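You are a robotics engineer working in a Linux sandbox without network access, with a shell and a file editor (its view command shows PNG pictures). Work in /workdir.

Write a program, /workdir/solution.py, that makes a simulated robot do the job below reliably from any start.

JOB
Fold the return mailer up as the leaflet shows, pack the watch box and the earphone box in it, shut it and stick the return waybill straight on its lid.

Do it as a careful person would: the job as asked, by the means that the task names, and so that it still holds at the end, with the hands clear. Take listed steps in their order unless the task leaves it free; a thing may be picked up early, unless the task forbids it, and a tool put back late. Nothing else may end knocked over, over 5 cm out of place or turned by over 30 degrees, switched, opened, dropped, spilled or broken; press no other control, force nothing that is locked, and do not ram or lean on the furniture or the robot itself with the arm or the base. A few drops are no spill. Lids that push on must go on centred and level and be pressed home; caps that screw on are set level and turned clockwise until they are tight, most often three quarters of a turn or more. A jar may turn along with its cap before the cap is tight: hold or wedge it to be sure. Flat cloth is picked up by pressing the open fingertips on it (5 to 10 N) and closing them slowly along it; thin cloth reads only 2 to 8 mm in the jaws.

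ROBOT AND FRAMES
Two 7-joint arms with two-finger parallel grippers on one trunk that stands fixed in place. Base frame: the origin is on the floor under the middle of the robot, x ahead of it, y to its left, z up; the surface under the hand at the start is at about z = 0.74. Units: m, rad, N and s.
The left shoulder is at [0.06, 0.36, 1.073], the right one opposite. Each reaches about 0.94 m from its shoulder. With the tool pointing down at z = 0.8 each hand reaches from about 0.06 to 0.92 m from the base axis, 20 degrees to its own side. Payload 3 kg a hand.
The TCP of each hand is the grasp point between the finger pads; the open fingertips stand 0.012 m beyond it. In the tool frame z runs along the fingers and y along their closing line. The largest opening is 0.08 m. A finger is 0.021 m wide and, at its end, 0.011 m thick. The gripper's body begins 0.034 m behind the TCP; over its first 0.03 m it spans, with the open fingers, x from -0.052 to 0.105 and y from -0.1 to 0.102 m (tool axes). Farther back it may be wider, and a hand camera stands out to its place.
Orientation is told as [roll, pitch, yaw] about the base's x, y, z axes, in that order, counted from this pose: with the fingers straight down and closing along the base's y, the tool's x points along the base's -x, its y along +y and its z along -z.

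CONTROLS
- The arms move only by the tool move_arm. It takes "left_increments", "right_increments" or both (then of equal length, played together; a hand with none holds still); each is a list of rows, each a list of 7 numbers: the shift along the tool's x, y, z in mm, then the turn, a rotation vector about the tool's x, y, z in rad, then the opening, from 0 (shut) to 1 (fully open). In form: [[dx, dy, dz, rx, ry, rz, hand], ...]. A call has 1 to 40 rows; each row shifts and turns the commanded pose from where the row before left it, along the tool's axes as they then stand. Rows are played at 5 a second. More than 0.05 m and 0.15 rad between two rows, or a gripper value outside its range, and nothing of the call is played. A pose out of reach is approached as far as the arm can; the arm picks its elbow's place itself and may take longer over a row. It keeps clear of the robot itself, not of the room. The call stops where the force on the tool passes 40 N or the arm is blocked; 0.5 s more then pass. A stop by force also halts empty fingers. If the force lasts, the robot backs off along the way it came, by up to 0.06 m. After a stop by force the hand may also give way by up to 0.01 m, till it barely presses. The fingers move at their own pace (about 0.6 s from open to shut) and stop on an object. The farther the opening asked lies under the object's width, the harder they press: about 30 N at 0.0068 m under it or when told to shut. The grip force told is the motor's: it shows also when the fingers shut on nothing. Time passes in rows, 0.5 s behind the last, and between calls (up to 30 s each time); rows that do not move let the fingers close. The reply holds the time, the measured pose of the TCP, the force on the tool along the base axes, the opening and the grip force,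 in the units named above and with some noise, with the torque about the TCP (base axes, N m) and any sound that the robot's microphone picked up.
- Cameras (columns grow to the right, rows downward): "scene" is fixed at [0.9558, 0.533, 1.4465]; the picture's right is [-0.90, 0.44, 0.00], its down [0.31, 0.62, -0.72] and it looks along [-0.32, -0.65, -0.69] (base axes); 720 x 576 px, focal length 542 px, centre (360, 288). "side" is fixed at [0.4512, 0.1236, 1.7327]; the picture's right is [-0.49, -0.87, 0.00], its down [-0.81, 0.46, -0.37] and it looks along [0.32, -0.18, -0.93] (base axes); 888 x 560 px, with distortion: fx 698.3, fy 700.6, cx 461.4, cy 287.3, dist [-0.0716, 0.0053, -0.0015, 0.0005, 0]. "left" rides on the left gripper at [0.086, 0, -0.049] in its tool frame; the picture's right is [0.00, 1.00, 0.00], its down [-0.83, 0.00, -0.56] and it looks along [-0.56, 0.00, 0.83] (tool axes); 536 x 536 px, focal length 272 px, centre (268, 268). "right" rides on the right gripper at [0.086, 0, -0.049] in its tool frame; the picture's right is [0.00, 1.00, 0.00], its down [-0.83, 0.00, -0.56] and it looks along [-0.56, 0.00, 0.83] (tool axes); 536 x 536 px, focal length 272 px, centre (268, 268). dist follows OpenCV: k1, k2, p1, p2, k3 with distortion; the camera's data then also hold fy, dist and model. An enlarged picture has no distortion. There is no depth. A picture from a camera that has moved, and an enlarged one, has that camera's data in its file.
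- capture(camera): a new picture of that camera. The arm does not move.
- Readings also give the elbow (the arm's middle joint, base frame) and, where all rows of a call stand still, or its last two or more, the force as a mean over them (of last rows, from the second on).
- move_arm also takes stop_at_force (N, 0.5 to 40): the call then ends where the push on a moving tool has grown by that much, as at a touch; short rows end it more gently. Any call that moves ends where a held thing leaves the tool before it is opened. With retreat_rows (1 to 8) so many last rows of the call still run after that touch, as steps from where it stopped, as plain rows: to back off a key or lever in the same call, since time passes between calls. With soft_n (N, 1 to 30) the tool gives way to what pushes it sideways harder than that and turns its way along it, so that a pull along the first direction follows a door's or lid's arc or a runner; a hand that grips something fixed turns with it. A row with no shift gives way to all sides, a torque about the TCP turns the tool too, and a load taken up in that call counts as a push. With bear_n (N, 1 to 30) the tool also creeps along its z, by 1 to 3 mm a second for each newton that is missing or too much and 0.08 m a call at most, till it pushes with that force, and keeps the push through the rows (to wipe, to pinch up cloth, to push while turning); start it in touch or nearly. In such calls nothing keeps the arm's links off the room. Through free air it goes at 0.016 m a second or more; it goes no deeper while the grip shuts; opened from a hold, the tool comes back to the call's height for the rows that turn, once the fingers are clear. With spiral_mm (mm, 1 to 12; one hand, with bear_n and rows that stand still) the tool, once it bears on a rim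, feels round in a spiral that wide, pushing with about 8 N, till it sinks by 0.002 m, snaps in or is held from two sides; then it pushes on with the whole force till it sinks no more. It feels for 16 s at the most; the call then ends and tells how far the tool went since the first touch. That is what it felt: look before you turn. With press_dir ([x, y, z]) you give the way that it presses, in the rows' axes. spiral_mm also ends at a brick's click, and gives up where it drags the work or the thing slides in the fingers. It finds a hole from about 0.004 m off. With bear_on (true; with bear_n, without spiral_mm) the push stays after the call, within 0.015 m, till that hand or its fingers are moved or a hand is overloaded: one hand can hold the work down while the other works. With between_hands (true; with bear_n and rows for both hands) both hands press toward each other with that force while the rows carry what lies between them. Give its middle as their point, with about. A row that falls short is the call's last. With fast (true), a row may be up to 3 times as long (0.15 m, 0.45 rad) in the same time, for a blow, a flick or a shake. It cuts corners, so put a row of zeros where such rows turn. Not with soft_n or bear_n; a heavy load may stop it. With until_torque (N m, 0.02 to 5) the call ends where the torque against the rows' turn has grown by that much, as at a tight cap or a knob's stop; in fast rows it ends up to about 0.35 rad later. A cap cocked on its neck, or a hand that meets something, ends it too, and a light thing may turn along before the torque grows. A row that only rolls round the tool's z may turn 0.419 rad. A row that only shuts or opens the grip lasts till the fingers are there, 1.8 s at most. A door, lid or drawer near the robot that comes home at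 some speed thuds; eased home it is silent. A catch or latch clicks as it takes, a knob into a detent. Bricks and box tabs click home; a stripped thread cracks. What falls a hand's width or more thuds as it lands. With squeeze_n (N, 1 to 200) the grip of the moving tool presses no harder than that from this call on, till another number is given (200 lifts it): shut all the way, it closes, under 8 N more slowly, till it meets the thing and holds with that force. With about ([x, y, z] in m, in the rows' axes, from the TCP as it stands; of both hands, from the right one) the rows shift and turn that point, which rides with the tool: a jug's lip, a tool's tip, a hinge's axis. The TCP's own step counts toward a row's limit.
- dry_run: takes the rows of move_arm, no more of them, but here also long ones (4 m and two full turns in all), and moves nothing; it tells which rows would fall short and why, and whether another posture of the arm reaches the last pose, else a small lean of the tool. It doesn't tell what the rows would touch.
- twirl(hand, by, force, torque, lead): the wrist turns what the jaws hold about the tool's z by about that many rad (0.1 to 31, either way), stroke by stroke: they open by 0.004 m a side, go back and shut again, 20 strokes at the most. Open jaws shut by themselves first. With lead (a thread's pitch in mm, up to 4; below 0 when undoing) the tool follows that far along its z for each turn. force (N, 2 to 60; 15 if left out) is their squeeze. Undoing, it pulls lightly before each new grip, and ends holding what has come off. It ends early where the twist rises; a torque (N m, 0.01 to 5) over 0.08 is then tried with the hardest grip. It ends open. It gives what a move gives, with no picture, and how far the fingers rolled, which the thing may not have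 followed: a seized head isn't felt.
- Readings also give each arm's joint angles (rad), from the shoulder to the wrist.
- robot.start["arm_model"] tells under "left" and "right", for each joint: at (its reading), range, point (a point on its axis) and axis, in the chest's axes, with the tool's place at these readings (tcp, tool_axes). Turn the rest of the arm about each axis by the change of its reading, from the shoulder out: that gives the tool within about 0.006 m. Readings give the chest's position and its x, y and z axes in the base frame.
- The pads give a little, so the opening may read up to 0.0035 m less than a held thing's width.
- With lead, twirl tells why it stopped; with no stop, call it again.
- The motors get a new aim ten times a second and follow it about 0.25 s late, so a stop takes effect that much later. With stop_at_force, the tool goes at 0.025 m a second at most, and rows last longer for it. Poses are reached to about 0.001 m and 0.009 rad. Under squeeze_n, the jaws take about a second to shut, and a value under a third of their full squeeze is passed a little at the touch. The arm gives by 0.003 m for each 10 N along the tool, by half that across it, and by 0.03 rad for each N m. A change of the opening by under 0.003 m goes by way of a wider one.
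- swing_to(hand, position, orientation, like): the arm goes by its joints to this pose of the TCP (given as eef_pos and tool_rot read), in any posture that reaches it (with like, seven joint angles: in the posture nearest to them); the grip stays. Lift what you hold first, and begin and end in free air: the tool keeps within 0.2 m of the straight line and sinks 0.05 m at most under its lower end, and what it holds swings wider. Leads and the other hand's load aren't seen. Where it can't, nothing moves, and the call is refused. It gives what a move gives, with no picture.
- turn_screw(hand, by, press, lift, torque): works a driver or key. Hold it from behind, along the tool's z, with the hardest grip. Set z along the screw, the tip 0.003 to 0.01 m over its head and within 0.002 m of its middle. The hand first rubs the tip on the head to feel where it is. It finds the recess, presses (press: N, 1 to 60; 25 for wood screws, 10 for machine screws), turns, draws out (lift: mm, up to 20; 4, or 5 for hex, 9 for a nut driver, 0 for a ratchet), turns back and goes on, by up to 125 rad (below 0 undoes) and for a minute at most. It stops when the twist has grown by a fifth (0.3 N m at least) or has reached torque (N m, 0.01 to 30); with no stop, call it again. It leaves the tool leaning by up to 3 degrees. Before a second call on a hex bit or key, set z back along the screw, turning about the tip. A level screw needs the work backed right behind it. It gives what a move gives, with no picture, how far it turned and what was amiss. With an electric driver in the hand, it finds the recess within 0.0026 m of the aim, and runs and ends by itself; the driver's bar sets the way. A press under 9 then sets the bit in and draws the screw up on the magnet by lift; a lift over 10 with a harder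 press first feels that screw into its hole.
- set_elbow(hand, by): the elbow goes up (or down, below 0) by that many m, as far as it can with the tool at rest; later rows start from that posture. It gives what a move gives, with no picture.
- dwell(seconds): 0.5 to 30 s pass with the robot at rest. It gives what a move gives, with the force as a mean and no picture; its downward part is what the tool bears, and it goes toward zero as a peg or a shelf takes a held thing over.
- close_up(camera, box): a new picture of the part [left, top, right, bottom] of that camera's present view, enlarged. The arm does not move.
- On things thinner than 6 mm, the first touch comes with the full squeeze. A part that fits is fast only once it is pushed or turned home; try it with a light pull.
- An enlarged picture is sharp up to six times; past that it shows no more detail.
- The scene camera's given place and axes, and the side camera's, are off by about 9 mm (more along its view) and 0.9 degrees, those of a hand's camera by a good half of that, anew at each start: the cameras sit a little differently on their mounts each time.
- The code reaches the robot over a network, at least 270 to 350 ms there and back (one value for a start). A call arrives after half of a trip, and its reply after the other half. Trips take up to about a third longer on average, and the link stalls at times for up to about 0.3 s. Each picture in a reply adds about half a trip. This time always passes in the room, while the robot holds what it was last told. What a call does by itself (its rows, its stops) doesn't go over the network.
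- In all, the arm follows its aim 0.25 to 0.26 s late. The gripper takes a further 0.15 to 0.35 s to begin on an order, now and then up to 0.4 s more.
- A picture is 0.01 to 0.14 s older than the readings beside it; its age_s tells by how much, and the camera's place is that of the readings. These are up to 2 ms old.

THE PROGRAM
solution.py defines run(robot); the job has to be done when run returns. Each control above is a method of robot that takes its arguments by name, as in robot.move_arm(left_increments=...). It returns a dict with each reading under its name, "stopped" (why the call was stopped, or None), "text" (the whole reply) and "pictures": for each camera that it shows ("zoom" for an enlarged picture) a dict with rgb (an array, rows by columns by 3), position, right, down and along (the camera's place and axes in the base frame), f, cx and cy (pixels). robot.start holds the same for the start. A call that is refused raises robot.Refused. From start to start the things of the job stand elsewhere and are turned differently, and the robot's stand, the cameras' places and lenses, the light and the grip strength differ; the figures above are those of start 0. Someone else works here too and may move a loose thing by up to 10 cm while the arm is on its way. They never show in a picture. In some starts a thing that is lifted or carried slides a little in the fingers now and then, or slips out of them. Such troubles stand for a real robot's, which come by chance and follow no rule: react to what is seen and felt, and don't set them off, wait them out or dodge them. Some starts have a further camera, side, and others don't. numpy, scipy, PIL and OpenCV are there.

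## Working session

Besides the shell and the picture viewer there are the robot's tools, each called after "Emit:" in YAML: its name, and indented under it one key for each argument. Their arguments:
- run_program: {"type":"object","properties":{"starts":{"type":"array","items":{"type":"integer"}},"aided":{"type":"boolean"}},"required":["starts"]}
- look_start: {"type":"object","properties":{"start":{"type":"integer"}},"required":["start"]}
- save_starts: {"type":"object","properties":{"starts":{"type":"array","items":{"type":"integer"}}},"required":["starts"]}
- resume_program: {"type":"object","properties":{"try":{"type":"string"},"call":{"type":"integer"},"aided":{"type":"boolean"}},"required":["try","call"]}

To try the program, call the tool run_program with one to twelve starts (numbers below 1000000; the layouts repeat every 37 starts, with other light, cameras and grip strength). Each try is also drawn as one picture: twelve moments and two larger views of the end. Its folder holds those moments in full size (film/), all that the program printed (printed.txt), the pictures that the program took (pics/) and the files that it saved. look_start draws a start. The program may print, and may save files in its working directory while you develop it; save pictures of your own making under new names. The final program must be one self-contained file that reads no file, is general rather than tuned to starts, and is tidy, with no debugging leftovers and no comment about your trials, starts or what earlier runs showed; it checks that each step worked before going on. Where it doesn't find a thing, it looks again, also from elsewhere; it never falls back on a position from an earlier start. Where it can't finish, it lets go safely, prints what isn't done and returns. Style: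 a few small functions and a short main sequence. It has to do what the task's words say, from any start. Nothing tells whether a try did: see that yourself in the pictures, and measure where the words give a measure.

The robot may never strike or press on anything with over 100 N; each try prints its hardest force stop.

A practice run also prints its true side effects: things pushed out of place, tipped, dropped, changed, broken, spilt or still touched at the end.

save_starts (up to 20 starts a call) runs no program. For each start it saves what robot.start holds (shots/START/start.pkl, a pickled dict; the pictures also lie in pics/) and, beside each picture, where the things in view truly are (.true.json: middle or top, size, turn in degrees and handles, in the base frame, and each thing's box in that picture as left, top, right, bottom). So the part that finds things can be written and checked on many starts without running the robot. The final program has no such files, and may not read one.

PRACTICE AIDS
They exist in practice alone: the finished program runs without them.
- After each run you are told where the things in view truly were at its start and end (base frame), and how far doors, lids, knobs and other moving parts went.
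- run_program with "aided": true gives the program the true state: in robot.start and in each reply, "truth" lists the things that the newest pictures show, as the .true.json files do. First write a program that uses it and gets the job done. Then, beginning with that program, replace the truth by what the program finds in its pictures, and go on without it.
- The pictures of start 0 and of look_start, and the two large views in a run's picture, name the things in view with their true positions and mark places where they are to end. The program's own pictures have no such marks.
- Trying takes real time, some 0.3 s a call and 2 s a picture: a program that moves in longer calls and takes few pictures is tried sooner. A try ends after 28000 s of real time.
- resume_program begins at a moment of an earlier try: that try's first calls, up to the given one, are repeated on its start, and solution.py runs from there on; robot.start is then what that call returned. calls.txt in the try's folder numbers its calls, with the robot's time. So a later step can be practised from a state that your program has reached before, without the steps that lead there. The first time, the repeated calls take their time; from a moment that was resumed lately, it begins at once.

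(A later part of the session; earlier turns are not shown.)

```bash
cd /workdir; cat src/a_base.py src/b_robot.py
```

```text
import re
from contextlib import suppress
from functools import partial
from itertools import accumulate, product

import cv2
import numpy as np
from scipy.spatial.distance import cdist
from scipy.spatial.transform import Rotation

# Lengths are in mm and angles in degrees unless a name says otherwise.
TABLE = 740.0
LEFT, RIGHT = -1, 1
NAME = {LEFT: 'left', RIGHT: 'right'}
DOWN = np.diag([-1.0, 1.0, -1.0])
X, Y, Z = np.eye(3)
REST = (0.2, -0.1, -0.1, 2.3, 0.2, 0.9, -1.0)
POSE = {'x': 10, 'y': 10, 'yaw': 6}
FEEDER = 75
DEPTH = 470
SLOPE = 55
VANTAGES = ((40, 320, 270, 90, -12), (20, 170, 360, 180, 8), (130, 250, 340, 130, -5))
HAND_OUTLINE = np.array([*product((-22, 22), (-100, -50, 50, 100), [-34]), *product([105], (-25, 25), [-40]), (0, -50, 12), (0, 50, 12)])
SIDE_ROOM = np.array([(130, 150), (170, 100), (170, 170), (215, 185), (250, 80), (265, 155), (315, 130), (365, 100), (372, 40), (380, -20), (362, -105), (310, -140), (255, -170), (200, -205)])


class Trouble(Exception):
    """A step did not work out."""


def cos(angle):
    return np.cos(np.radians(angle))


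def sin(angle):
    return np.sin(np.radians(angle))


def wrap(angle):
    return (angle + 180) % 360 - 180


def turn(axis, angle):
    return cv2.Rodrigues(np.asarray(axis, float) * np.radians(angle))[0]


def rotvec(matrix):
    return Rotation.from_matrix(matrix).as_rotvec()


def hand(azimuth, lean=0, tilt=0):
    """Tool axes: camera toward the azimuth, wrist leaning away from it and tilted along the jaws."""
    return turn(Z, azimuth + 180) @ DOWN @ turn(Y, lean) @ turn(X, tilt)


class Frame:
    """A place on the table. With side LEFT, poses written for the right hand come out mirrored."""

    def __init__(self, x, y, yaw, side=RIGHT, z=TABLE, pitch=0):
        self.x, self.y, self.yaw, self.side, self.pitch = x, y, yaw, side, pitch
        self.origin, self.axes = np.array([x, y, z]), turn(Z, yaw) @ turn(X, pitch)

    def on(self, side):
        return self.moved((0, 0, 0), 0, side)

    def moved(self, local, pitch=0, side=None):
        x, y, z = self.point(local)
        return Frame(x, y, self.yaw, side or self.side, z, self.pitch + pitch)

    def point(self, local):
        return self.origin + (np.asarray(local, float) * [self.side, 1, 1]) @ self.axes.T

    def local(self, point):
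        return (np.asarray(point, float) - self.origin) @ self.axes * [self.side, 1, 1]

    def pose(self, local, axes, gap=0, spot=(0, 0, 12), rows=None):
        """The waypoint that puts a spot of the tool at a local point, with the jaws a gap apart."""
        tcp = np.asarray(local, float) - axes @ spot
        axes = np.diag([self.side, 1, 1]) @ axes @ np.diag([1, self.side, 1])
        return self.point(tcp), self.axes @ axes, gap, rows


def shift(first, second):
    """How far apart two places are, counting a degree as 2 mm."""
    return np.hypot(first.x - second.x, first.y - second.y) + 2 * abs(wrap(first.yaw - second.yaw))


def raised(waypoint, by, rows=None):
    return waypoint[0] + by * Z, waypoint[1], waypoint[2], rows


def stay(rows, gap=None):
    return None, None, gap, rows


class Arm:
    """Kinematics of one arm, with balls (x, y, z, radius) that cover its links and the room they need."""
    HAND = np.array([(0, y, -55, 22) for y in range(-80, 81, 20)] + [(0, y, -78, 28) for y in range(-75, 76, 25)]
                    + [(0, 0, -z, r) for z, r in ((125, 47), (160, 50), (200, 56), (245, 58))] + [(0, -62, -125, 32), (0, 62, -125, 32)]
                    + [(-38, 0, -52, 18), (-38, 0, -75, 18), (92, 0, -57, 22), (70, 0, -72, 9), (50, 0, -86, 9)], float)
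    FINGERS = np.array([(0, way * y, z, r) for way in (-1, 1) for y, z, r in ((5, 4, 8), (13, -14, 9), (17, -27, 11))], float)
    FOREARM = np.array([(0, -5, 65), (0, 55, 65), (15, 78, 55), (55, 94, 48), (95, 94, 46), (135, 82, 44), (175, 55, 53), (215, 15, 68), (260, 0, 68)])

    def __init__(self, start, side):
        model, chest = start['arm_model'][NAME[side]], np.array(start['chest axes'])
        origin = np.array(start['chest position']) * 1000
        self.side, self.zero, self.limits = side, np.array(model['at']), np.array(model['range'])
        self.points = np.array(model['point']) @ chest * 1000 + origin
        self.axes = np.array(model['axis']) @ chest
        self.axes /= np.linalg.norm(self.axes, axis=1, keepdims=True)
        self.tcp = np.array(model['tcp']) @ chest * 1000 + origin
        self.tool = Rotation.from_matrix((np.array(model['tool_axes']) @ chest).T).as_matrix()
        self.twists = np.zeros((7, 4, 4))
        self.twists[:, :3] = np.concatenate([np.cross(np.eye(3), self.axes[:, None]), np.cross(self.points, self.axes)[..., None]], axis=2)

    def forward(self, joints):
        """The TCP, the tool's axes, and a point on each joint's axis with that axis."""
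        change = (joints - self.zero)[:, None, None]
        moves = np.array(list(accumulate(np.eye(4) + np.sin(change) * self.twists + (1 - np.cos(change)) * self.twists @ self.twists, np.matmul)))
        spins, shifts = moves[:, :3, :3], moves[:, :3, 3]
        return spins[6] @ self.tcp + shifts[6], spins[6] @ self.tool, (spins @ self.points[..., None])[..., 0] + shifts, (spins @ self.axes[..., None])[..., 0]

    def linearise(self, joints):
        tcp, tool, points, hinges = self.forward(joints)
        (a, b, c), (x, y, z) = hinges.T, (tcp - points).T / 1000
        return tcp, tool, np.array([b * z - c * y, c * x - a * z, a * y - b * x, 0.3 * a, 0.3 * b, 0.3 * c])

    def solve(self, joints, position, axes, rounds=5):
        """The nearest joint angles for a pose, and by how much they miss it."""
        for _ in range(rounds):
            tcp, tool, jacobian = self.linearise(joints)
            error = np.r_[(position - tcp) / 1000, 0.3 * cv2.Rodrigues(axes @ tool.T)[0].ravel()]
            if np.linalg.norm(error) < 3e-4:
                break
            change = jacobian.T @ np.linalg.solve(jacobian @ jacobian.T + 1e-4 * np.eye(6), error)
            joints = np.clip(joints + change * min(1, 0.3 / abs(change).max()), *self.limits.T)
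        return joints, 1000 * np.linalg.norm(error)

    def outward(self, position):
        return (position - self.points[1]) * (1, 1, 0)

    def room(self, joints):
        return np.minimum(joints - self.limits[:, 0], self.limits[:, 1] - joints).min()

    def follow(self, joints, samples):
        """The largest miss along a path, how easy the path is (1 at best) and the arm's balls at each row."""
        miss, ease, balls = 0, 1, []
        for position, axes, gap in samples:
            before, (joints, error) = joints, self.solve(joints, position, axes)
            balls.append(self.balls(joints, gap))
            elbow, miss = balls[-1][-1], max(miss, error)
            ease = min(ease, self.room(joints) / 0.2, (joints[5] + 0.05) / 0.35, (2.1 - abs(joints[[0, 2]]).max()) / 0.5, 1.5 - error / 4,
                       (0.75 - abs(joints - before).max()) / 0.4, (-self.side * elbow[1] - 130) / 90, (elbow[2] - TABLE - 330) / 100)
        return miss, ease, balls

    def sound(self, joints):
        elbow = self.forward(joints)[2][3]
        return self.room(joints) > 0.05 and abs(joints[0]) < 1.8 and elbow[2] > TABLE + 330 and elbow[1] * self.side < -130

    def postures(self, position, axes):
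        """Quite different postures that reach the same pose."""
        seeds = product((-1, 0, 1), (-2.2, -1, 1, 2.2), (-2.5, -0.8, 0.9))
        found = [self.solve(np.array([a, -0.2, -a, 2.3, b, 0.9, c]), position, axes, 40) for a, b, c in seeds]
        return [posture for posture, error in found if error < 1 and self.sound(posture)]

    def swivels(self, joints):
        """Chains of postures that swing the elbow while the hand stays where it is."""
        (position, axes, jacobian), chains = self.linearise(joints), []
        for way in np.outer((-1, 1), np.linalg.svd(jacobian)[2][-1]):
            chain = [joints]
            for _ in range(7):
                free = np.linalg.svd(self.linearise(chain[-1])[2])[2][-1]
                way = free * np.sign(free @ way)
                posture, error = self.solve(chain[-1] + 0.5 * way, position, axes, 10)
                if error > 1 or not self.sound(posture):
                    break
                chain = chain + [posture]
                chains.append(chain)
        return chains

    def balls(self, joints, gap):
        tcp, tool, points, hinges = self.forward(joints)
        local = np.vstack([self.HAND, self.FINGERS + np.sign(self.FINGERS) * (0, gap / 2, 0, 0)])
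        wrist, forearm = points[5], hinges[4] * np.sign(hinges[4] @ (points[5] - points[3]))
        centres = np.vstack([tcp + local[:, :3] @ tool.T, wrist + self.FOREARM[:, :2] @ (-forearm, hinges[5] * self.side),
                             (wrist + tcp - 207 * tool[:, 2]) / 2, points[2], points[3]])
        return np.column_stack([centres, np.concatenate([local[:, 3], self.FOREARM[:, 2], (58, 75, 85)])])


def clearance(first, second):
    """The least distance between the arms, given the balls of each at every row."""
    pairs = [(first[min(row, len(first) - 1)], second[min(row, len(second) - 1)]) for row in range(max(len(first), len(second)))]
    return min((cdist(a[:, :3], b[:, :3]) - a[:, 3:] - b[:, 3]).min() for a, b in pairs)


class Bot:
    """Moves the hands through waypoints (position, axes, gap, rows) given in the base frame."""

    def __init__(self, robot):
        self.robot, self.last = robot, robot.start
        self.arm = {side: Arm(robot.start, side) for side in NAME}
        self.aim = {side: self.pose(side) for side in NAME}
        self.gap = {side: min(80, self.width(side)) for side in NAME}

    def read(self, side, key):
        return np.array(self.last[f'{NAME[side]}_{key}'])

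    def pose(self, side):
        return self.read(side, 'eef_pos') * 1000, Rotation.from_euler('xyz', self.read(side, 'tool_rot')).as_matrix() @ DOWN

    def width(self, side):
        return float(self.read(side, 'grip_width')) * 1000

    def force(self, side):
        mean = f'{NAME[side]}_mean force' in self.last
        return self.read(side, 'mean force' if mean else 'contact_force')

    def samples(self, side, waypoints, step=45, spin=0.14, start=None):
        """One (position, axes, gap) for each row."""
        (position, axes), gap, out = start or self.aim[side], self.gap[side], []
        for to, to_axes, to_gap, rows in waypoints:
            shift = np.zeros(3) if to is None else to - position
            twist = np.zeros(3) if to_axes is None else rotvec(axes.T @ to_axes)
            widen = 0 if to_gap is None else to_gap - gap
            rows = max(rows or 1, int(np.ceil(max(np.linalg.norm(shift) / (48 if rows else step), np.linalg.norm(twist) / spin))))
            for part in np.arange(1, rows + 1) / rows:
                out.append((position + shift * part, axes @ cv2.Rodrigues(twist * part)[0], gap + widen * (part if to is not None else 1)))
            position, axes, gap = out[-1]
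        return out

    def follow(self, side, samples, joints=None):
        joints = self.read(side, 'joint angles') if joints is None else joints
        return self.arm[side].follow(joints, samples or [(*self.pose(side), self.gap[side])])

    def rehearse(self, plan):
        """The largest miss, the ease and the least clearance between the arms."""
        misses, eases, balls = zip(*(self.follow(side, plan.get(side)) for side in NAME))
        return max(misses), min(ease for side, ease in zip(NAME, eases) if side in plan), clearance(*balls)

    def move(self, paths, step=45, spin=0.14, **options):
        plan = {side: self.samples(side, path, step, spin) for side, path in paths.items()}
        miss, _, clear = self.rehearse(plan)
        if miss > 8 or clear < -5:
            raise Trouble('the arms cannot make this move')
        length = max(map(len, plan.values()))
        for first in range(0, length, 40):
            rows = {}
            for side, samples in plan.items():
                rows[NAME[side] + '_increments'] = []
                for row in range(first, min(first + 40, length)):
                    (position, axes), (to, to_axes, gap) = self.aim[side], samples[min(row, len(samples) - 1)]
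                    change = np.r_[(to - position) @ axes, rotvec(axes.T @ to_axes), np.clip(gap / 80, 0, 1)]
                    rows[NAME[side] + '_increments'].append(change.round(7).tolist())
                    self.aim[side], self.gap[side] = (to, to_axes), gap
            self.last = self.robot.move_arm(**rows, **options)
            if self.last['stopped']:
                self.aim = {side: self.pose(side) for side in NAME}
                lost = re.search(r'row (\d+) \((\w+) hand\): the held thing left', self.last['stopped'])
                if not lost or self.gap[LEFT if lost[2] == NAME[LEFT] else RIGHT] < 5:
                    raise Trouble(self.last['stopped'])
                row = first + int(lost[1]) - 1
                return self.move({side: [(*sample, 1) for sample in samples[min(row, len(samples) - 1):]] for side, samples in plan.items()})
        for side in plan:
            if np.linalg.norm(self.pose(side)[0] - self.aim[side][0]) > 14 + 0.35 * np.linalg.norm(self.force(side)):
                self.aim[side] = self.pose(side)
                raise Trouble('an arm fell short')

    def route(self, side, path, height):
        """Waypoints up to a height, across and down to the path's start, turning the way that suits the wrist."""
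        (position, axes), (to, to_axes, gap, _) = self.aim[side], path[0]
        start, end = (np.r_[p[:2], max(p[2], TABLE + height)] for p in (position, to))
        headings = [np.degrees(np.arctan2(m[1, 0] + m[0, 1], m[0, 0] - m[1, 1])) for m in (axes, to_axes)]
        leans = [rotvec(hand(heading).T @ m) for heading, m in zip(headings, (axes, to_axes))]
        shortest, ways = wrap(headings[1] - headings[0]), []
        for by in [shortest] + [shortest - 360 * np.sign(shortest)] * int(abs(shortest) > 20):
            rows = int(np.ceil(max(np.linalg.norm(end - start) / 45, np.hypot(np.radians(by), np.linalg.norm(leans[1] - leans[0])) / 0.125, 1)))
            across = [(start + (end - start) * part, hand(headings[0] + by * part) @ cv2.Rodrigues(leans[0] + (leans[1] - leans[0]) * part)[0], gap, None)
                      for part in np.arange(1, rows + 1) / rows]
            way = [(start, axes, None, None)] + across + path[:1]
            ways.append((self.follow(side, self.samples(side, way + path[1:]))[1], way))
            if ways[-1][0] > 0:
                break
        return max(ways, key=lambda way: way[0])[1]

    def arrange(self, paths, enough=0.9):
        """Swing the elbows, with the hands at rest, into postures that suit the paths; tells how well they do."""
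        plan = {side: self.samples(side, path) for side, path in paths.items()}
        _, ease, clear = self.rehearse(plan)
        if ease > enough and clear > 15 + 35 * enough:
            return enough
        options = []
        for side in NAME:
            joints = self.read(side, 'joint angles')
            chains = [[joints]] + (self.arm[side].swivels(joints) if side in plan else [])
            options.append([(chain, *self.follow(side, plan.get(side), chain[-1])[1:]) for chain in chains])

        def merit(pair):
            chains, eases, balls = zip(*pair)
            worst = min((clearance(*balls) - 15) / 35, *(ease for side, ease in zip(NAME, eases) if side in plan))
            return worst + 0.1 * sum(eases) - 0.02 * sum(map(len, chains))
        for side, (chain, _, _) in zip(NAME, max(product(*options), key=merit)):
            all(self.swing(side, posture) for posture in chain[1:])
        _, ease, clear = self.rehearse(plan)
        return min(ease, (clear - 15) / 35)

    def swing(self, side, posture, pose=None):
        """Change the posture by a joint move; tells whether the arm found a way."""
        position, axes = pose or self.aim[side]
        posture = self.arm[side].solve(np.array(posture, float), position, axes, 30)[0]
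        try:
            self.last = self.robot.swing_to(hand=NAME[side], position=(position / 1000).tolist(), like=posture.tolist(),
                                            orientation=Rotation.from_matrix(axes @ DOWN).as_euler('xyz').tolist())
        except self.robot.Refused:
            return False
        self.aim[side] = self.pose(side) if self.last['stopped'] else (position, axes)
        return not self.last['stopped']

    def best_posture(self, side, path):
        """The merit of the posture from which a path is easiest, and that posture, high over the path's start."""
        over = np.r_[path[0][0][:2], max(path[0][0][2], TABLE + 260)], path[0][1]
        samples, other, options = self.samples(side, path, start=over), self.follow(-side, None)[2], [(-9, REST, over)]
        for posture in self.arm[side].postures(*over):
            _, ease, balls = self.follow(side, samples, posture)
            options.append((min(ease, (clearance(balls, other) - 15) / 35) - 0.02 * abs(posture - REST).sum(), posture, over))
        return max(options, key=lambda option: option[0])

    def leap(self, side, path):
        """Get to a path's start by a joint move where the wrist cannot turn there in its stride."""
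        position, axes = self.aim[side]
        self.move({side: [(np.r_[position[:2], max(position[2], TABLE + 260)], axes, path[0][2], None)]})
        if not self.swing(side, *self.best_posture(side, path)[1:]):
            raise Trouble('the arm finds no way')
        self.move({side: path[:1]})

    def go(self, paths, height=170):
        """Travel over everything to the starts of the paths; one hand waits for the other where they would meet."""
        routes = {side: self.route(side, path, height) for side, path in paths.items()}
        orders = [routes] + [{**routes, side: [stay(len(self.samples(-side, routes[-side])))] + routes[side]}
                             for side in routes if -side in routes]
        clearances = []
        for order in orders:
            clearances.append(self.rehearse({side: self.samples(side, path) for side, path in order.items()})[2])
            if clearances[-1] > 40:
                break
        order = orders[np.argmax(clearances)]
        if self.arrange(order, 0.4) > -0.3:
            self.move(order)
        else:
            for side, path in paths.items():
                self.leap(side, path)
        if self.arrange(paths) < -0.3 and len(paths) == 1:
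            self.leap(*paths, *paths.values())

    def visit(self, side, path, height=170, **options):
        self.go({side: path}, height)
        self.move({side: path[1:]}, **options)

    def wait(self, seconds):
        self.last = self.robot.dwell(seconds=seconds)
```

```bash
cd /workdir; cat src/c_see.py src/d_job.py
```

```text
def slab(outline, low, high):
    return np.array([(x, y, z) for z in (low, high) for x, y in outline], float)


def oblong(length, width):
    return [(length / 2 * a, width / 2 * b) for a, b in ((-1, -1), (1, -1), (1, 1), (-1, 1))]


def rim(corners):
    """Points along a polygon's sides."""
    corners = np.asarray(corners, float)
    return np.vstack([corners + (np.roll(corners, 1, axis=0) - corners) * part for part in (0, 0.25, 0.5, 0.75)])


def blank():
    """The mailer's panels as name: (parent, a point on the crease, its axis, slab). A side's names carry the side."""
    def whole(half):
        return slab(half + [(-x, y) for x, y in half[::-1]], -1.5, 1.5)
    panels = {'base': (None, 0 * X, X, whole([(103.3, -61.5), (103.3, 61.5)])),
              'front': ('base', -61.5 * Y, -X, whole([(100, -124.4), (100, -61.5)])),
              'back': ('base', 61.5 * Y, X, whole([(100, 61.5), (100, 124.4)])),
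              'lid': ('back', 124.4 * Y, X, whole([(92, 124.4), (92, 244.5)])),
              'tuck': ('lid', 244.5 * Y, X, whole([(87.5, 244.5), (87.5, 280), (81, 295), (66, 302)]))}
    ear = [(100, 64.5), (153, 64.5), (157, 68.5), (157, 106.5), (132, 120), (100, 122.5)]
    for side, (name, parent, outline) in product(NAME, (
            ('back ear', 'back', ear), ('front ear', 'front', [(x, -y) for x, y in ear]),
            ('wing', 'lid', [(92, 127), (110, 133), (128, 151), (146, 177.5), (146, 218.5), (92, 238)]),
            ('outer', 'base', [(103.3, -63.5), (166.3, -63.5), (166.3, 63.5), (103.3, 63.5)]),
            ('top', 'outer', [(166.3, -59.3), (173.1, -59.3), (173.1, 59.3), (166.3, 59.3)]),
            ('inner', 'top', [(173.1, -59.3), (234, -56.3), (234, 56.3), (173.1, 59.3)]))):
        solid = slab([(side * x, y) for x, y in outline], -1.5, 1.5)
        panels[name, side] = (parent if parent in panels else (parent, side), side * outline[0][0] * X, -side * Y, solid)
    return panels


class Thing:
    """Something to be found in pictures: its colour, its shape and its state (x, y, yaw and more)."""

    def __init__(self, name, colour, size=(0, 0, 0), **state):
        self.name, self.colour, self.size, self.state = name, colour, size, state

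    @property
    def frame(self):
        return Frame(self.state['x'], self.state['y'], self.state['yaw'])

    def parts(self, state):
        axes = turn(X, state.get('pitch', 0)) @ turn(Z, state.get('spin', 0))
        return [slab(oblong(*self.size[:2]), 0, self.size[2]) @ axes.T + state.get('z', 0) * Z]

    def solids(self, state=None):
        state = state or self.state
        frame = Frame(state['x'], state['y'], state['yaw'])
        return [frame.point(part) for part in self.parts(state)]

    def probes(self):
        """Points that should show the thing's colour (weight over 0) and points that should not."""
        top = self.parts(self.state)[0][4:]
        edge = np.vstack([top, (top + np.roll(top, 1, axis=0)) / 2]) - top.mean(0)
        points = np.vstack([edge * 0.4, edge * 0.8, edge + 14 * np.sign(edge.round())]) + top.mean(0)
        return points, np.repeat([0.5, 0.5, -1], 8) / 16

    def distance(self, points):
        """How far the nearest of some points lies outside the thing, as it stands on the table."""
        beyond = abs(self.frame.local(points)) - np.multiply(self.size, (0.5, 0.5, 1))
        return (np.linalg.norm(beyond.clip(0), axis=-1) + beyond.max(-1).clip(None, 0)).min(-1)

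    def put(self, frame):
        self.state.update(x=frame.x, y=frame.y, yaw=frame.yaw)


class Mailer(Thing):
    PANELS = blank()

    def parts(self, state):
        placed = {None: (np.eye(3), 1.5 * Z)}
        for name, (parent, crease, axis, _) in self.PANELS.items():
            (axes, origin), fold = placed[parent], turn(axis, state.get(name, 0))
            placed[name] = axes @ fold, origin + axes @ (crease - fold @ crease)
        return [placed[name][1] + panel[3] @ placed[name][0].T for name, panel in self.PANELS.items()]

    def probes(self):
        parts = self.parts(self.state)
        inside = np.vstack([(part.mean(0) + part[:len(part) // 2]) / 2 for part in parts])
        grid = np.array(list(product(range(-270, 271, 30), range(-160, 341, 30), [0])), float)
        hulls = [cv2.convexHull(part[:, :2].astype(np.float32)) for part in parts]
        ring = np.array([point for point in grid if -40 < max(cv2.pointPolygonTest(hull, point[:2], True) for hull in hulls) < -10])
        return np.vstack([inside, ring]), np.r_[np.full(len(inside), 0.5 / len(inside)), np.full(len(ring), -0.5 / len(ring))]

    def outline(self):
        """Points along the edges that are low enough to touch things on the table."""
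        points = np.vstack([rim(part[:len(part) // 2]) for part in self.parts(self.state)])
        return np.unique(points[points[:, 2] < 80].round(), axis=0)


def table_colour(rgb):
    """The green of the table as a camera renders it, as logarithms."""
    light = np.log(cv2.GaussianBlur(rgb, (0, 0), 2) + 3.0).reshape(-1, 3)
    green = (light[:, 1] - light[:, 0] > 0.07) & (light[:, 1] - light[:, 2] > -0.02) & (light[:, 1] > 3.8)
    return np.median(light[green], axis=0)


class View:
    """A picture with its camera's place. The mount holds the camera's errors: a shift in mm, a turn in degrees."""

    def __init__(self, camera, picture, table, mount, balls):
        rgb = picture['rgb']
        if 'dist' in picture:
            lens, plain = (np.array([[picture['f'], 0, picture['cx']], [0, picture[fy], picture['cy']], [0, 0, 1]]) for fy in ('fy', 'f'))
            rgb = cv2.undistort(rgb, lens, np.array(picture['dist']), None, plain)
        self.camera, self.mount, self.shape = camera, mount, rgb.shape[:2]
        self.position = np.array(picture['position']) * 1000
        self.axes = np.array([picture[key] for key in ('right', 'down', 'along')]).T
        self.focal, self.centre = picture['f'], np.array([picture['cx'], picture['cy']]) - 0.5
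        light = np.log(cv2.GaussianBlur(rgb.astype(np.float32), (0, 0), 1) + 3) - table
        red, blue, bright = light[..., 0] - light[..., 1], light[..., 2] - light[..., 1], light[..., 1]
        clear = ~self.hidden(balls)
        grey = (np.hypot(red - 0.16, blue - 0.12) < 0.08) & clear
        self.masks = {'table': (np.hypot(red, blue) < 0.09) & (bright > -0.9),
                      'card': (red - blue > 0.35) & (red < 0.7) & (blue < -0.05) & (bright > -0.8),
                      'blue': (blue - red > 0.25) & (blue > 0.25) & (bright > -1.3),
                      'white': grey & (bright > -0.1), 'dark': clear & (bright < -0.3)}

    def hidden(self, balls):
        """Where the arms are in the picture."""
        canvas = np.zeros(self.shape, np.uint8)
        for (*_, radius), local, pixel in zip(balls, self.local(balls[:, :3]), self.project(balls[:, :3])):
            if local[2] > radius + 15:
                cv2.circle(canvas, pixel.astype(int), int(self.focal * (radius + 6) / local[2]), 1, -1)
        return canvas > 0

    def local(self, points, mount=None):
        mount = self.mount if mount is None else mount
        return ((points - self.position) @ self.axes - mount[:3]) @ turn(mount[3:], 1)

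    def project(self, points, mount=None):
        local = self.local(points, mount)
        return self.focal * local[..., :2] / np.maximum(local[..., 2:], 10) + self.centre

    def evidence(self, colour):
        """1 where a colour shows, -1 where what should lie around it shows, 0 where something else does."""
        own, *others = (self.masks[name].astype(np.uint8) for name in colour)
        own = cv2.morphologyEx(own, cv2.MORPH_CLOSE, np.ones((5, 5)))
        return np.where(own, 1, -np.max(others, axis=0).astype(np.float32)).astype(np.float32)

    def sample(self, image, points):
        return cv2.remap(image, self.project(points).astype(np.float32), None, cv2.INTER_LINEAR)

    def cover(self, solids, mount=None):
        """How much of each cell of 4 x 4 pixels the solids fill."""
        canvas = np.zeros((self.shape[0] // 4 * 8, self.shape[1] // 4 * 8), np.uint8)
        pixels = ((self.project(np.vstack(solids), mount) * 2 + 0.5) * 16).round().astype(np.int32)
        for corners in np.split(pixels, np.cumsum([len(solid) for solid in solids[:-1]], dtype=int)):
            cv2.fillConvexPoly(canvas, cv2.convexHull(corners), 255, shift=4)
        return cv2.resize(canvas, None, fx=1 / 8, fy=1 / 8, interpolation=cv2.INTER_AREA).astype(np.float32) / 255

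    def cells(self, colour):
        """For each cell, how much of it tells anything and how much of it shows the colour."""
        evidence = self.evidence(colour)[:self.shape[0] // 4 * 4, :self.shape[1] // 4 * 4]
        known = cv2.morphologyEx(abs(evidence), cv2.MORPH_CLOSE, np.ones((5, 5)))
        return [cv2.resize(image, None, fx=1 / 4, fy=1 / 4, interpolation=cv2.INTER_AREA) for image in (known, (known + evidence) / 2)]


class Match:
    """Compares a thing's outline with some pictures, and changes its state to suit them."""

    def __init__(self, views, thing):
        self.thing, points = thing, np.vstack(thing.solids()) if 'x' in thing.state else None
        self.views = [view for view in views if points is None or view.local(points)[:, 2].min() > 20]
        self.cells = [view.cells(thing.colour) for view in self.views]

    def misfit(self, changes, blur=1):
        state, rows = {**self.thing.state, **changes}, []
        solids = self.thing.solids(state)
        for view, (known, shown) in zip(self.views, self.cells):
            mount = np.array([state.get((view.camera, index), view.mount[index]) for index in range(6)])
            rows.append(cv2.GaussianBlur(known * view.cover(solids, mount) - shown, (0, 0), blur).ravel())
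        return np.concatenate(rows)

    def cost(self, changes):
        return (self.misfit(changes) ** 2).sum()

    def agreement(self):
        """The share of the outline's inside that shows the thing's colour."""
        covers = [view.cover(self.thing.solids()) for view in self.views]
        known, shown = np.sum([[(cover * image).sum() for image in cells] for cover, cells in zip(covers, self.cells)], axis=0)
        return shown / (known + 3)

    def search(self, centre, reach, yaws, step=12):
        """The best place for the thing on a grid."""
        points, weights = self.thing.probes()
        grid = np.array([(x, y, TABLE) for x, y in product(*(c + np.arange(-r, r + 1, step) for c, r in zip(centre, reach)))])
        images = [cv2.GaussianBlur(view.evidence(self.thing.colour), (0, 0), 3) for view in self.views]
        scores = np.array([np.sum([view.sample(image, grid[:, None] + points @ turn(Z, yaw).T) @ weights
                                   for view, image in zip(self.views, images)], axis=0) for yaw in yaws])
        row, column = np.unravel_index(scores.argmax(), scores.shape)
        return {'x': grid[column, 0], 'y': grid[column, 1], 'yaw': float(yaws[row])}

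    def settle(self, reach, turns, step=12):
        """Move the thing to the best place around its last one."""
        place = self.thing.frame
        found = self.search((place.x, place.y), reach, place.yaw + np.array(turns), step)
        if self.cost(found) < self.cost({}):
            self.thing.state.update(found)
        self.fit(POSE, (4, 2.5, 1.5))

    def scan(self, fold):
        """Try a fold at all angles; it stays at the expected one unless the pictures speak against that."""
        expected = self.thing.state[fold]
        self.thing.state[fold] = min(np.arange(expected % 10, 130, 10), key=lambda angle: self.cost({fold: angle}) + ((angle - expected) / 25) ** 2)

    def fit(self, spreads, blurs=(2.5, 1.5, 1)):
        """Gauss-Newton steps on the entries of the state that have a spread."""
        def residual(values):
            return np.r_[self.misfit(dict(zip(spreads, values)), blur), 0.7 * (values - first) / spread]
        spread = np.array(list(spreads.values()), float)
        values = first = np.array([self.thing.state.get(key, 0) for key in spreads], float)
        for blur in np.repeat(blurs, 2):
            steps = np.diag(spread / 10 * blur)
            jacobian = np.array([residual(values + step) - residual(values - step) for step in steps]) / 2
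            values = values - np.clip(np.linalg.solve(jacobian @ jacobian.T, jacobian @ residual(values)), -8, 8) @ steps
        self.thing.state.update(zip(spreads, values))


def table_edge(views, y):
    """The x of the table's near edge, from cameras that are over the table."""
    xs = np.arange(230.0, 640)
    grid = np.stack(np.broadcast_arrays(xs[:, None], y + np.arange(-600.0, 400, 15), TABLE), axis=-1)
    steps = 0
    for view in views:
        table, off = (view.sample(mask.astype(np.float32), grid) for mask in (view.masks['table'], ~view.masks['table'] & ~view.masks['card']))
        steps = steps + (np.roll(off, 3, axis=0) * np.roll(table, -3, axis=0)).sum(1)
    return xs[cv2.GaussianBlur(steps[5:-5], (0, 0), 2).argmax() + 5]


class Eyes:
    """All the cameras that this start has."""

    def __init__(self, bot):
        self.bot, pictures = bot, bot.robot.start['pictures']
        self.tables = {camera: table_colour(picture['rgb']) for camera, picture in pictures.items()}
        self.mounts = {camera: np.zeros(6) for camera in pictures}
        self.views, self.moment = [self.view(camera, picture) for camera, picture in pictures.items()], bot.last

    def view(self, camera, picture):
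        balls = np.vstack([self.bot.follow(side, None)[2][0] for side in NAME])
        return View(camera, picture, self.tables[camera], self.mounts[camera], balls)

    def look(self):
        """New pictures, unless the robot has done nothing since the last ones."""
        if self.moment is not self.bot.last:
            self.views = [self.view(camera, self.bot.robot.capture(camera=camera)['pictures'][camera]) for camera in self.mounts]
            self.moment = self.bot.last
        return self.views

    def share(self, colour, points, camera):
        """How many of some points show a colour in a camera's new picture."""
        view = next(view for view in self.look() if view.camera == camera)
        return view.sample(view.masks[colour].astype(np.float32), points[None]).mean()

    def calibrate(self, looks, mailer):
        """The flat blank serves as a target for finding how each camera sits on its mount; tells whether the looks agree."""
        spreads = {(camera, index): (4 if index < 3 else 0.6) * (1 if camera in NAME.values() else 2)
                   for camera in self.mounts for index in range(6)}
        Match(sum(looks, []), mailer).fit({**POSE, **spreads}, (4, 2.5, 1.5, 1))
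        for camera, index in spreads:
            self.mounts[camera][index] = mailer.state.pop((camera, index))
        place = mailer.frame
        Match(looks[-1], mailer).fit(POSE)
        return shift(place, mailer.frame) < 3

    def track(self, thing, folds=()):
        """Find a thing in the newest pictures, with the angles of its folds; tells whether it is there."""
        before, match = dict(thing.state), Match(self.views, thing)
        thing.state.update(folds)
        for reach, turns, step in (((132, 132), range(-40, 41, 10), 12), ((330, 600), range(-90, 90, 15), 15)):
            match.settle(reach, turns, step)
            if match.cost(before) < match.cost({}):
                thing.state.update(before)
            spreads = {**POSE, **{key: 10 for key in thing.state if key in Mailer.PANELS}}
            if folds:
                match.fit({key: spread for key, spread in spreads.items() if key not in folds}, (1.5,))
            for fold in folds:
                match.scan(fold)
            match.fit({**spreads, **dict.fromkeys(folds, 10)})
            if match.agreement() > 0.6:
                return True
            thing.state.update(before)
        return False

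    def moved(self, thing):
        """Whether new pictures show a thing away from where it was."""
        before, place = dict(thing.state), thing.frame
        Match(self.look(), thing).settle((132, 132), range(-40, 41, 10))
        distance = shift(place, thing.frame)
        thing.state.update(before)
        return distance > 12


class Job:
    """What is known of the things, and the frame by which a hand holds the mailer, if one does."""

    def __init__(self, robot):
        self.bot = Bot(robot)
        self.eyes = Eyes(self.bot)
        self.mailer = Mailer('mailer', ('card', 'table'))
        self.waybill = Thing('waybill', ('white', 'dark', 'table'), (60, 102, 0), z=FEEDER)
        self.boxes = [Thing('earphone box', ('white', 'table'), (85, 52, 18)), Thing('watch box', ('blue', 'table'), (125, 50, 19))]
        self.edge = self.held = None


def park(job, vantage=VANTAGES[0]):
    """Take the free hands to where their cameras see the mailer."""
    bot, frame, (ahead, out, height, azimuth, lean) = job.bot, job.mailer.frame, vantage
    poses = {side: (np.array([np.clip(frame.x + ahead, 520, 640), frame.y - side * out, TABLE + height]), hand(-side * azimuth, lean), 80, None)
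             for side in NAME if not job.held or job.held.side != side}
    paths = {side: [pose] for side, pose in poses.items() if np.linalg.norm(pose[0] - bot.aim[side][0]) > 25}
    if paths:
        bot.go(paths, 270)
    for side in paths:
        rest = bot.arm[side].solve(np.array(REST), *bot.aim[side], 30)[0]
        if abs(bot.read(side, 'joint angles') - rest).max() > 0.6:
            bot.swing(side, rest)


def find(job, thing, folds=()):
    """Where a thing is now; if it doesn't show, look from elsewhere."""
    for vantage in VANTAGES:
        park(job, vantage)
        job.eyes.look()
        if job.eyes.track(thing, folds):
            return thing.frame
    raise Trouble(f'the {thing.name} is nowhere to be seen')


def approach(job, thing, paths, height):
    """Go to the starts of the paths and make sure that the thing is still where they expect it."""
    job.bot.go(paths, height)
    if job.eyes.moved(thing):
        raise Trouble(f'the {thing.name} has been moved')


def survey(job):
    """Find the blank, calibrate the cameras on it, then find the table's edge and the other things."""
    eyes, mailer, looks = job.eyes, job.mailer, []
    mailer.state = Match(eyes.views, mailer).search((560, 0), (240, 330), np.arange(-180, 180, 10), 15)
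    for vantage in VANTAGES[1::-1]:
        park(job, vantage)
        looks.append(eyes.look())
    if not eyes.track(mailer) or not eyes.calibrate(looks, mailer):
        raise Trouble('the blank does not show in one place')
    job.edge = table_edge([view for view in eyes.views if view.camera in NAME.values()], mailer.frame.y)
    for thing in job.boxes + [job.waybill]:
        thing.state.update(Match(sum(looks, []), thing).search((640, mailer.frame.y), (320, 560), np.arange(-180, 0, 15)))
        find(job, thing)


def beyond_back(job, points):
    """How far some points reach into the back of the table, where the leaflet leans."""
    return (points[..., 0] - 0.3 * (points[..., 2] - TABLE)).max(-1) - job.edge - DEPTH


def crowding(job, points):
    """A cost for each set of points, by how near it comes to the feeder, the boxes and the back of the table."""
    feeder = Thing('feeder', (), (120, 150, FEEDER))
    feeder.put(job.waybill.frame.moved((0, 20, 0)))
    cost = 5 * (20 - feeder.distance(points)).clip(0) + 5 * beyond_back(job, points).clip(0)
    return cost + sum((12 - box.distance(points)).clip(0) for box in job.boxes if not box.state.get('z'))


def awkwardness(job, side, waypoint):
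    """A cost for a hand's pose low over the table, by what it comes near and by the arm's reach."""
    position, axes, _, _ = waypoint
    reach = np.linalg.norm(job.bot.arm[side].outward(position))
    return 3 * crowding(job, position + HAND_OUTLINE @ axes.T) + 20 * max(reach - 750, 0) + 8 * max(330 - reach, 0)


def find_way(job, x, span, room=((0, 0),)):
    """The least crowded way for the mailer to a square place at x, with y in a span and some room about it."""
    start, outline = find(job, job.mailer), job.mailer.outline()
    for thing in job.boxes + [job.waybill]:
        job.eyes.track(thing)
    grid = np.array([(x + ahead, y, TABLE) for ahead in range(-90, 201, 10) for y in range(-240, 241, 10) if x + ahead > job.edge + 50])
    twist = wrap(-90 - start.yaw)
    yaws = start.yaw + np.linspace(0, twist, 7 + int(abs(twist) / 12))[1:]
    costs, steps, choices = cdist([start.origin], grid, 'sqeuclidean') / 300, cdist(grid, grid, 'sqeuclidean') / 300, []
    for yaw in yaws:
        choices.append(costs.argmin(0))
        total = costs.min(0) + crowding(job, grid[:, None] + outline @ turn(Z, yaw).T) + (grid[:, 0] + 170 * abs(cos(yaw)) - 740).clip(0)
        costs = total[:, None] + steps
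    total += crowding(job, grid[:, None] + slab(room, 0, 0) @ turn(Z, -90).T)
    total += 30 * (abs(grid[:, 0] - x) + abs(grid[:, 1] - grid[:, 1].clip(*span))) + 40 * ((grid[:, 1] - np.mean(span)) / np.ptp(span)) ** 2
    cells = [total.argmin()]
    for choice in choices[:0:-1]:
        cells.insert(0, choice[cells[0]])
    return [start] + [Frame(*grid[cell, :2], yaw) for cell, yaw in zip(cells, yaws)]


def nearer_hand(frame):
    return LEFT if frame.y > 0 else RIGHT


def hold_front(frame, angle, lift=0, rows=None, gap=0, tool=None):
    """The pose whose jaws lie about the front wall when that stands at an angle."""
    point = [82, -61.5 - 51 * cos(angle), 1.5 + 51 * sin(angle) + lift]
    return frame.pose(point, turn(X, 90 - (tool or angle)) @ hand(0, -12), gap, (0, 0, 0), rows)


def hold(job, side, ahead=(), inset=0):
    """Have the front wall in a hand's jaws. It is taken anew if it has shifted in them, or if the arm's posture doesn't suit the path ahead."""
    bot = job.bot
    if job.held and (job.held.side != side or bot.follow(side, bot.samples(side, ahead))[1] < 0.1
                     or shift(job.held, find(job, job.mailer).on(side).moved((-inset, 0, 0))) > 10):
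        let_go(job)
    if not job.held:
        frame, angle = find(job, job.mailer).on(side).moved((-inset, 0, 0)), job.mailer.state['front']
        steep = np.clip(angle + 14, 62, 89)
        around = hold_front(frame, angle, -1, 5, 60, steep)
        over = raised(around, 45)
        path = [(over[0] - 45 * frame.axes[:, 1], *over[1:]), over, around, hold_front(frame, angle, -1, 2, 30, steep),
                hold_front(frame, steep, rows=4), stay(3), hold_front(frame, 89, 1, 4), hold_front(frame, 89)]
        approach(job, job.mailer, {side: path + list(ahead)}, 150)
        bot.move({side: path})
        job.held, job.mailer.state['front'] = frame, 89
    if not 1.2 < bot.width(side) < 5:
        raise Trouble('the front wall is not in the jaws')


def carry(job, side, way, ahead=(), angle=89):
    """Draw the mailer by its front wall along a way, unless it is about at the way's end."""
    path = [hold_front(place.on(side), angle, 2) for place in way[1:]] + [hold_front(way[-1].on(side), angle)]
    if shift(way[0], way[-1]) > 16 or angle != 89:
        hold(job, side, path + list(ahead))
        job.bot.move({side: path}, step=18)
        job.held, job.mailer.state['front'] = way[-1].on(side), angle
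        job.mailer.put(job.held)


def let_go(job):
    if job.held:
        side, job.held = job.held.side, None
        position = job.bot.aim[side][0]
        job.bot.move({side: [stay(3, 50), (position + 35 * Z, None, None, None), (position + 60 * Z - 45 * X, None, None, None)]})


def back_off(job):
    """Open the hands and draw each back along its own fingers; a lifted mailer is set down first."""
    bot, held, job.held = job.bot, job.held, None
    for side in (-held.side, held.side) if held else NAME:
        with suppress(Trouble):
            if held and side == held.side and bot.width(side) > 1.2:
                bot.move({side: [hold_front(held, 80, 3)]}, step=15)
        position, axes = bot.aim[side]
        with suppress(Trouble):
            if position[2] < TABLE + 255:
                bot.move({side: [stay(3, min(80, bot.width(side) + 25)), (position - 80 * axes[:, 2], None, None, 6)]}, squeeze_n=200)
```

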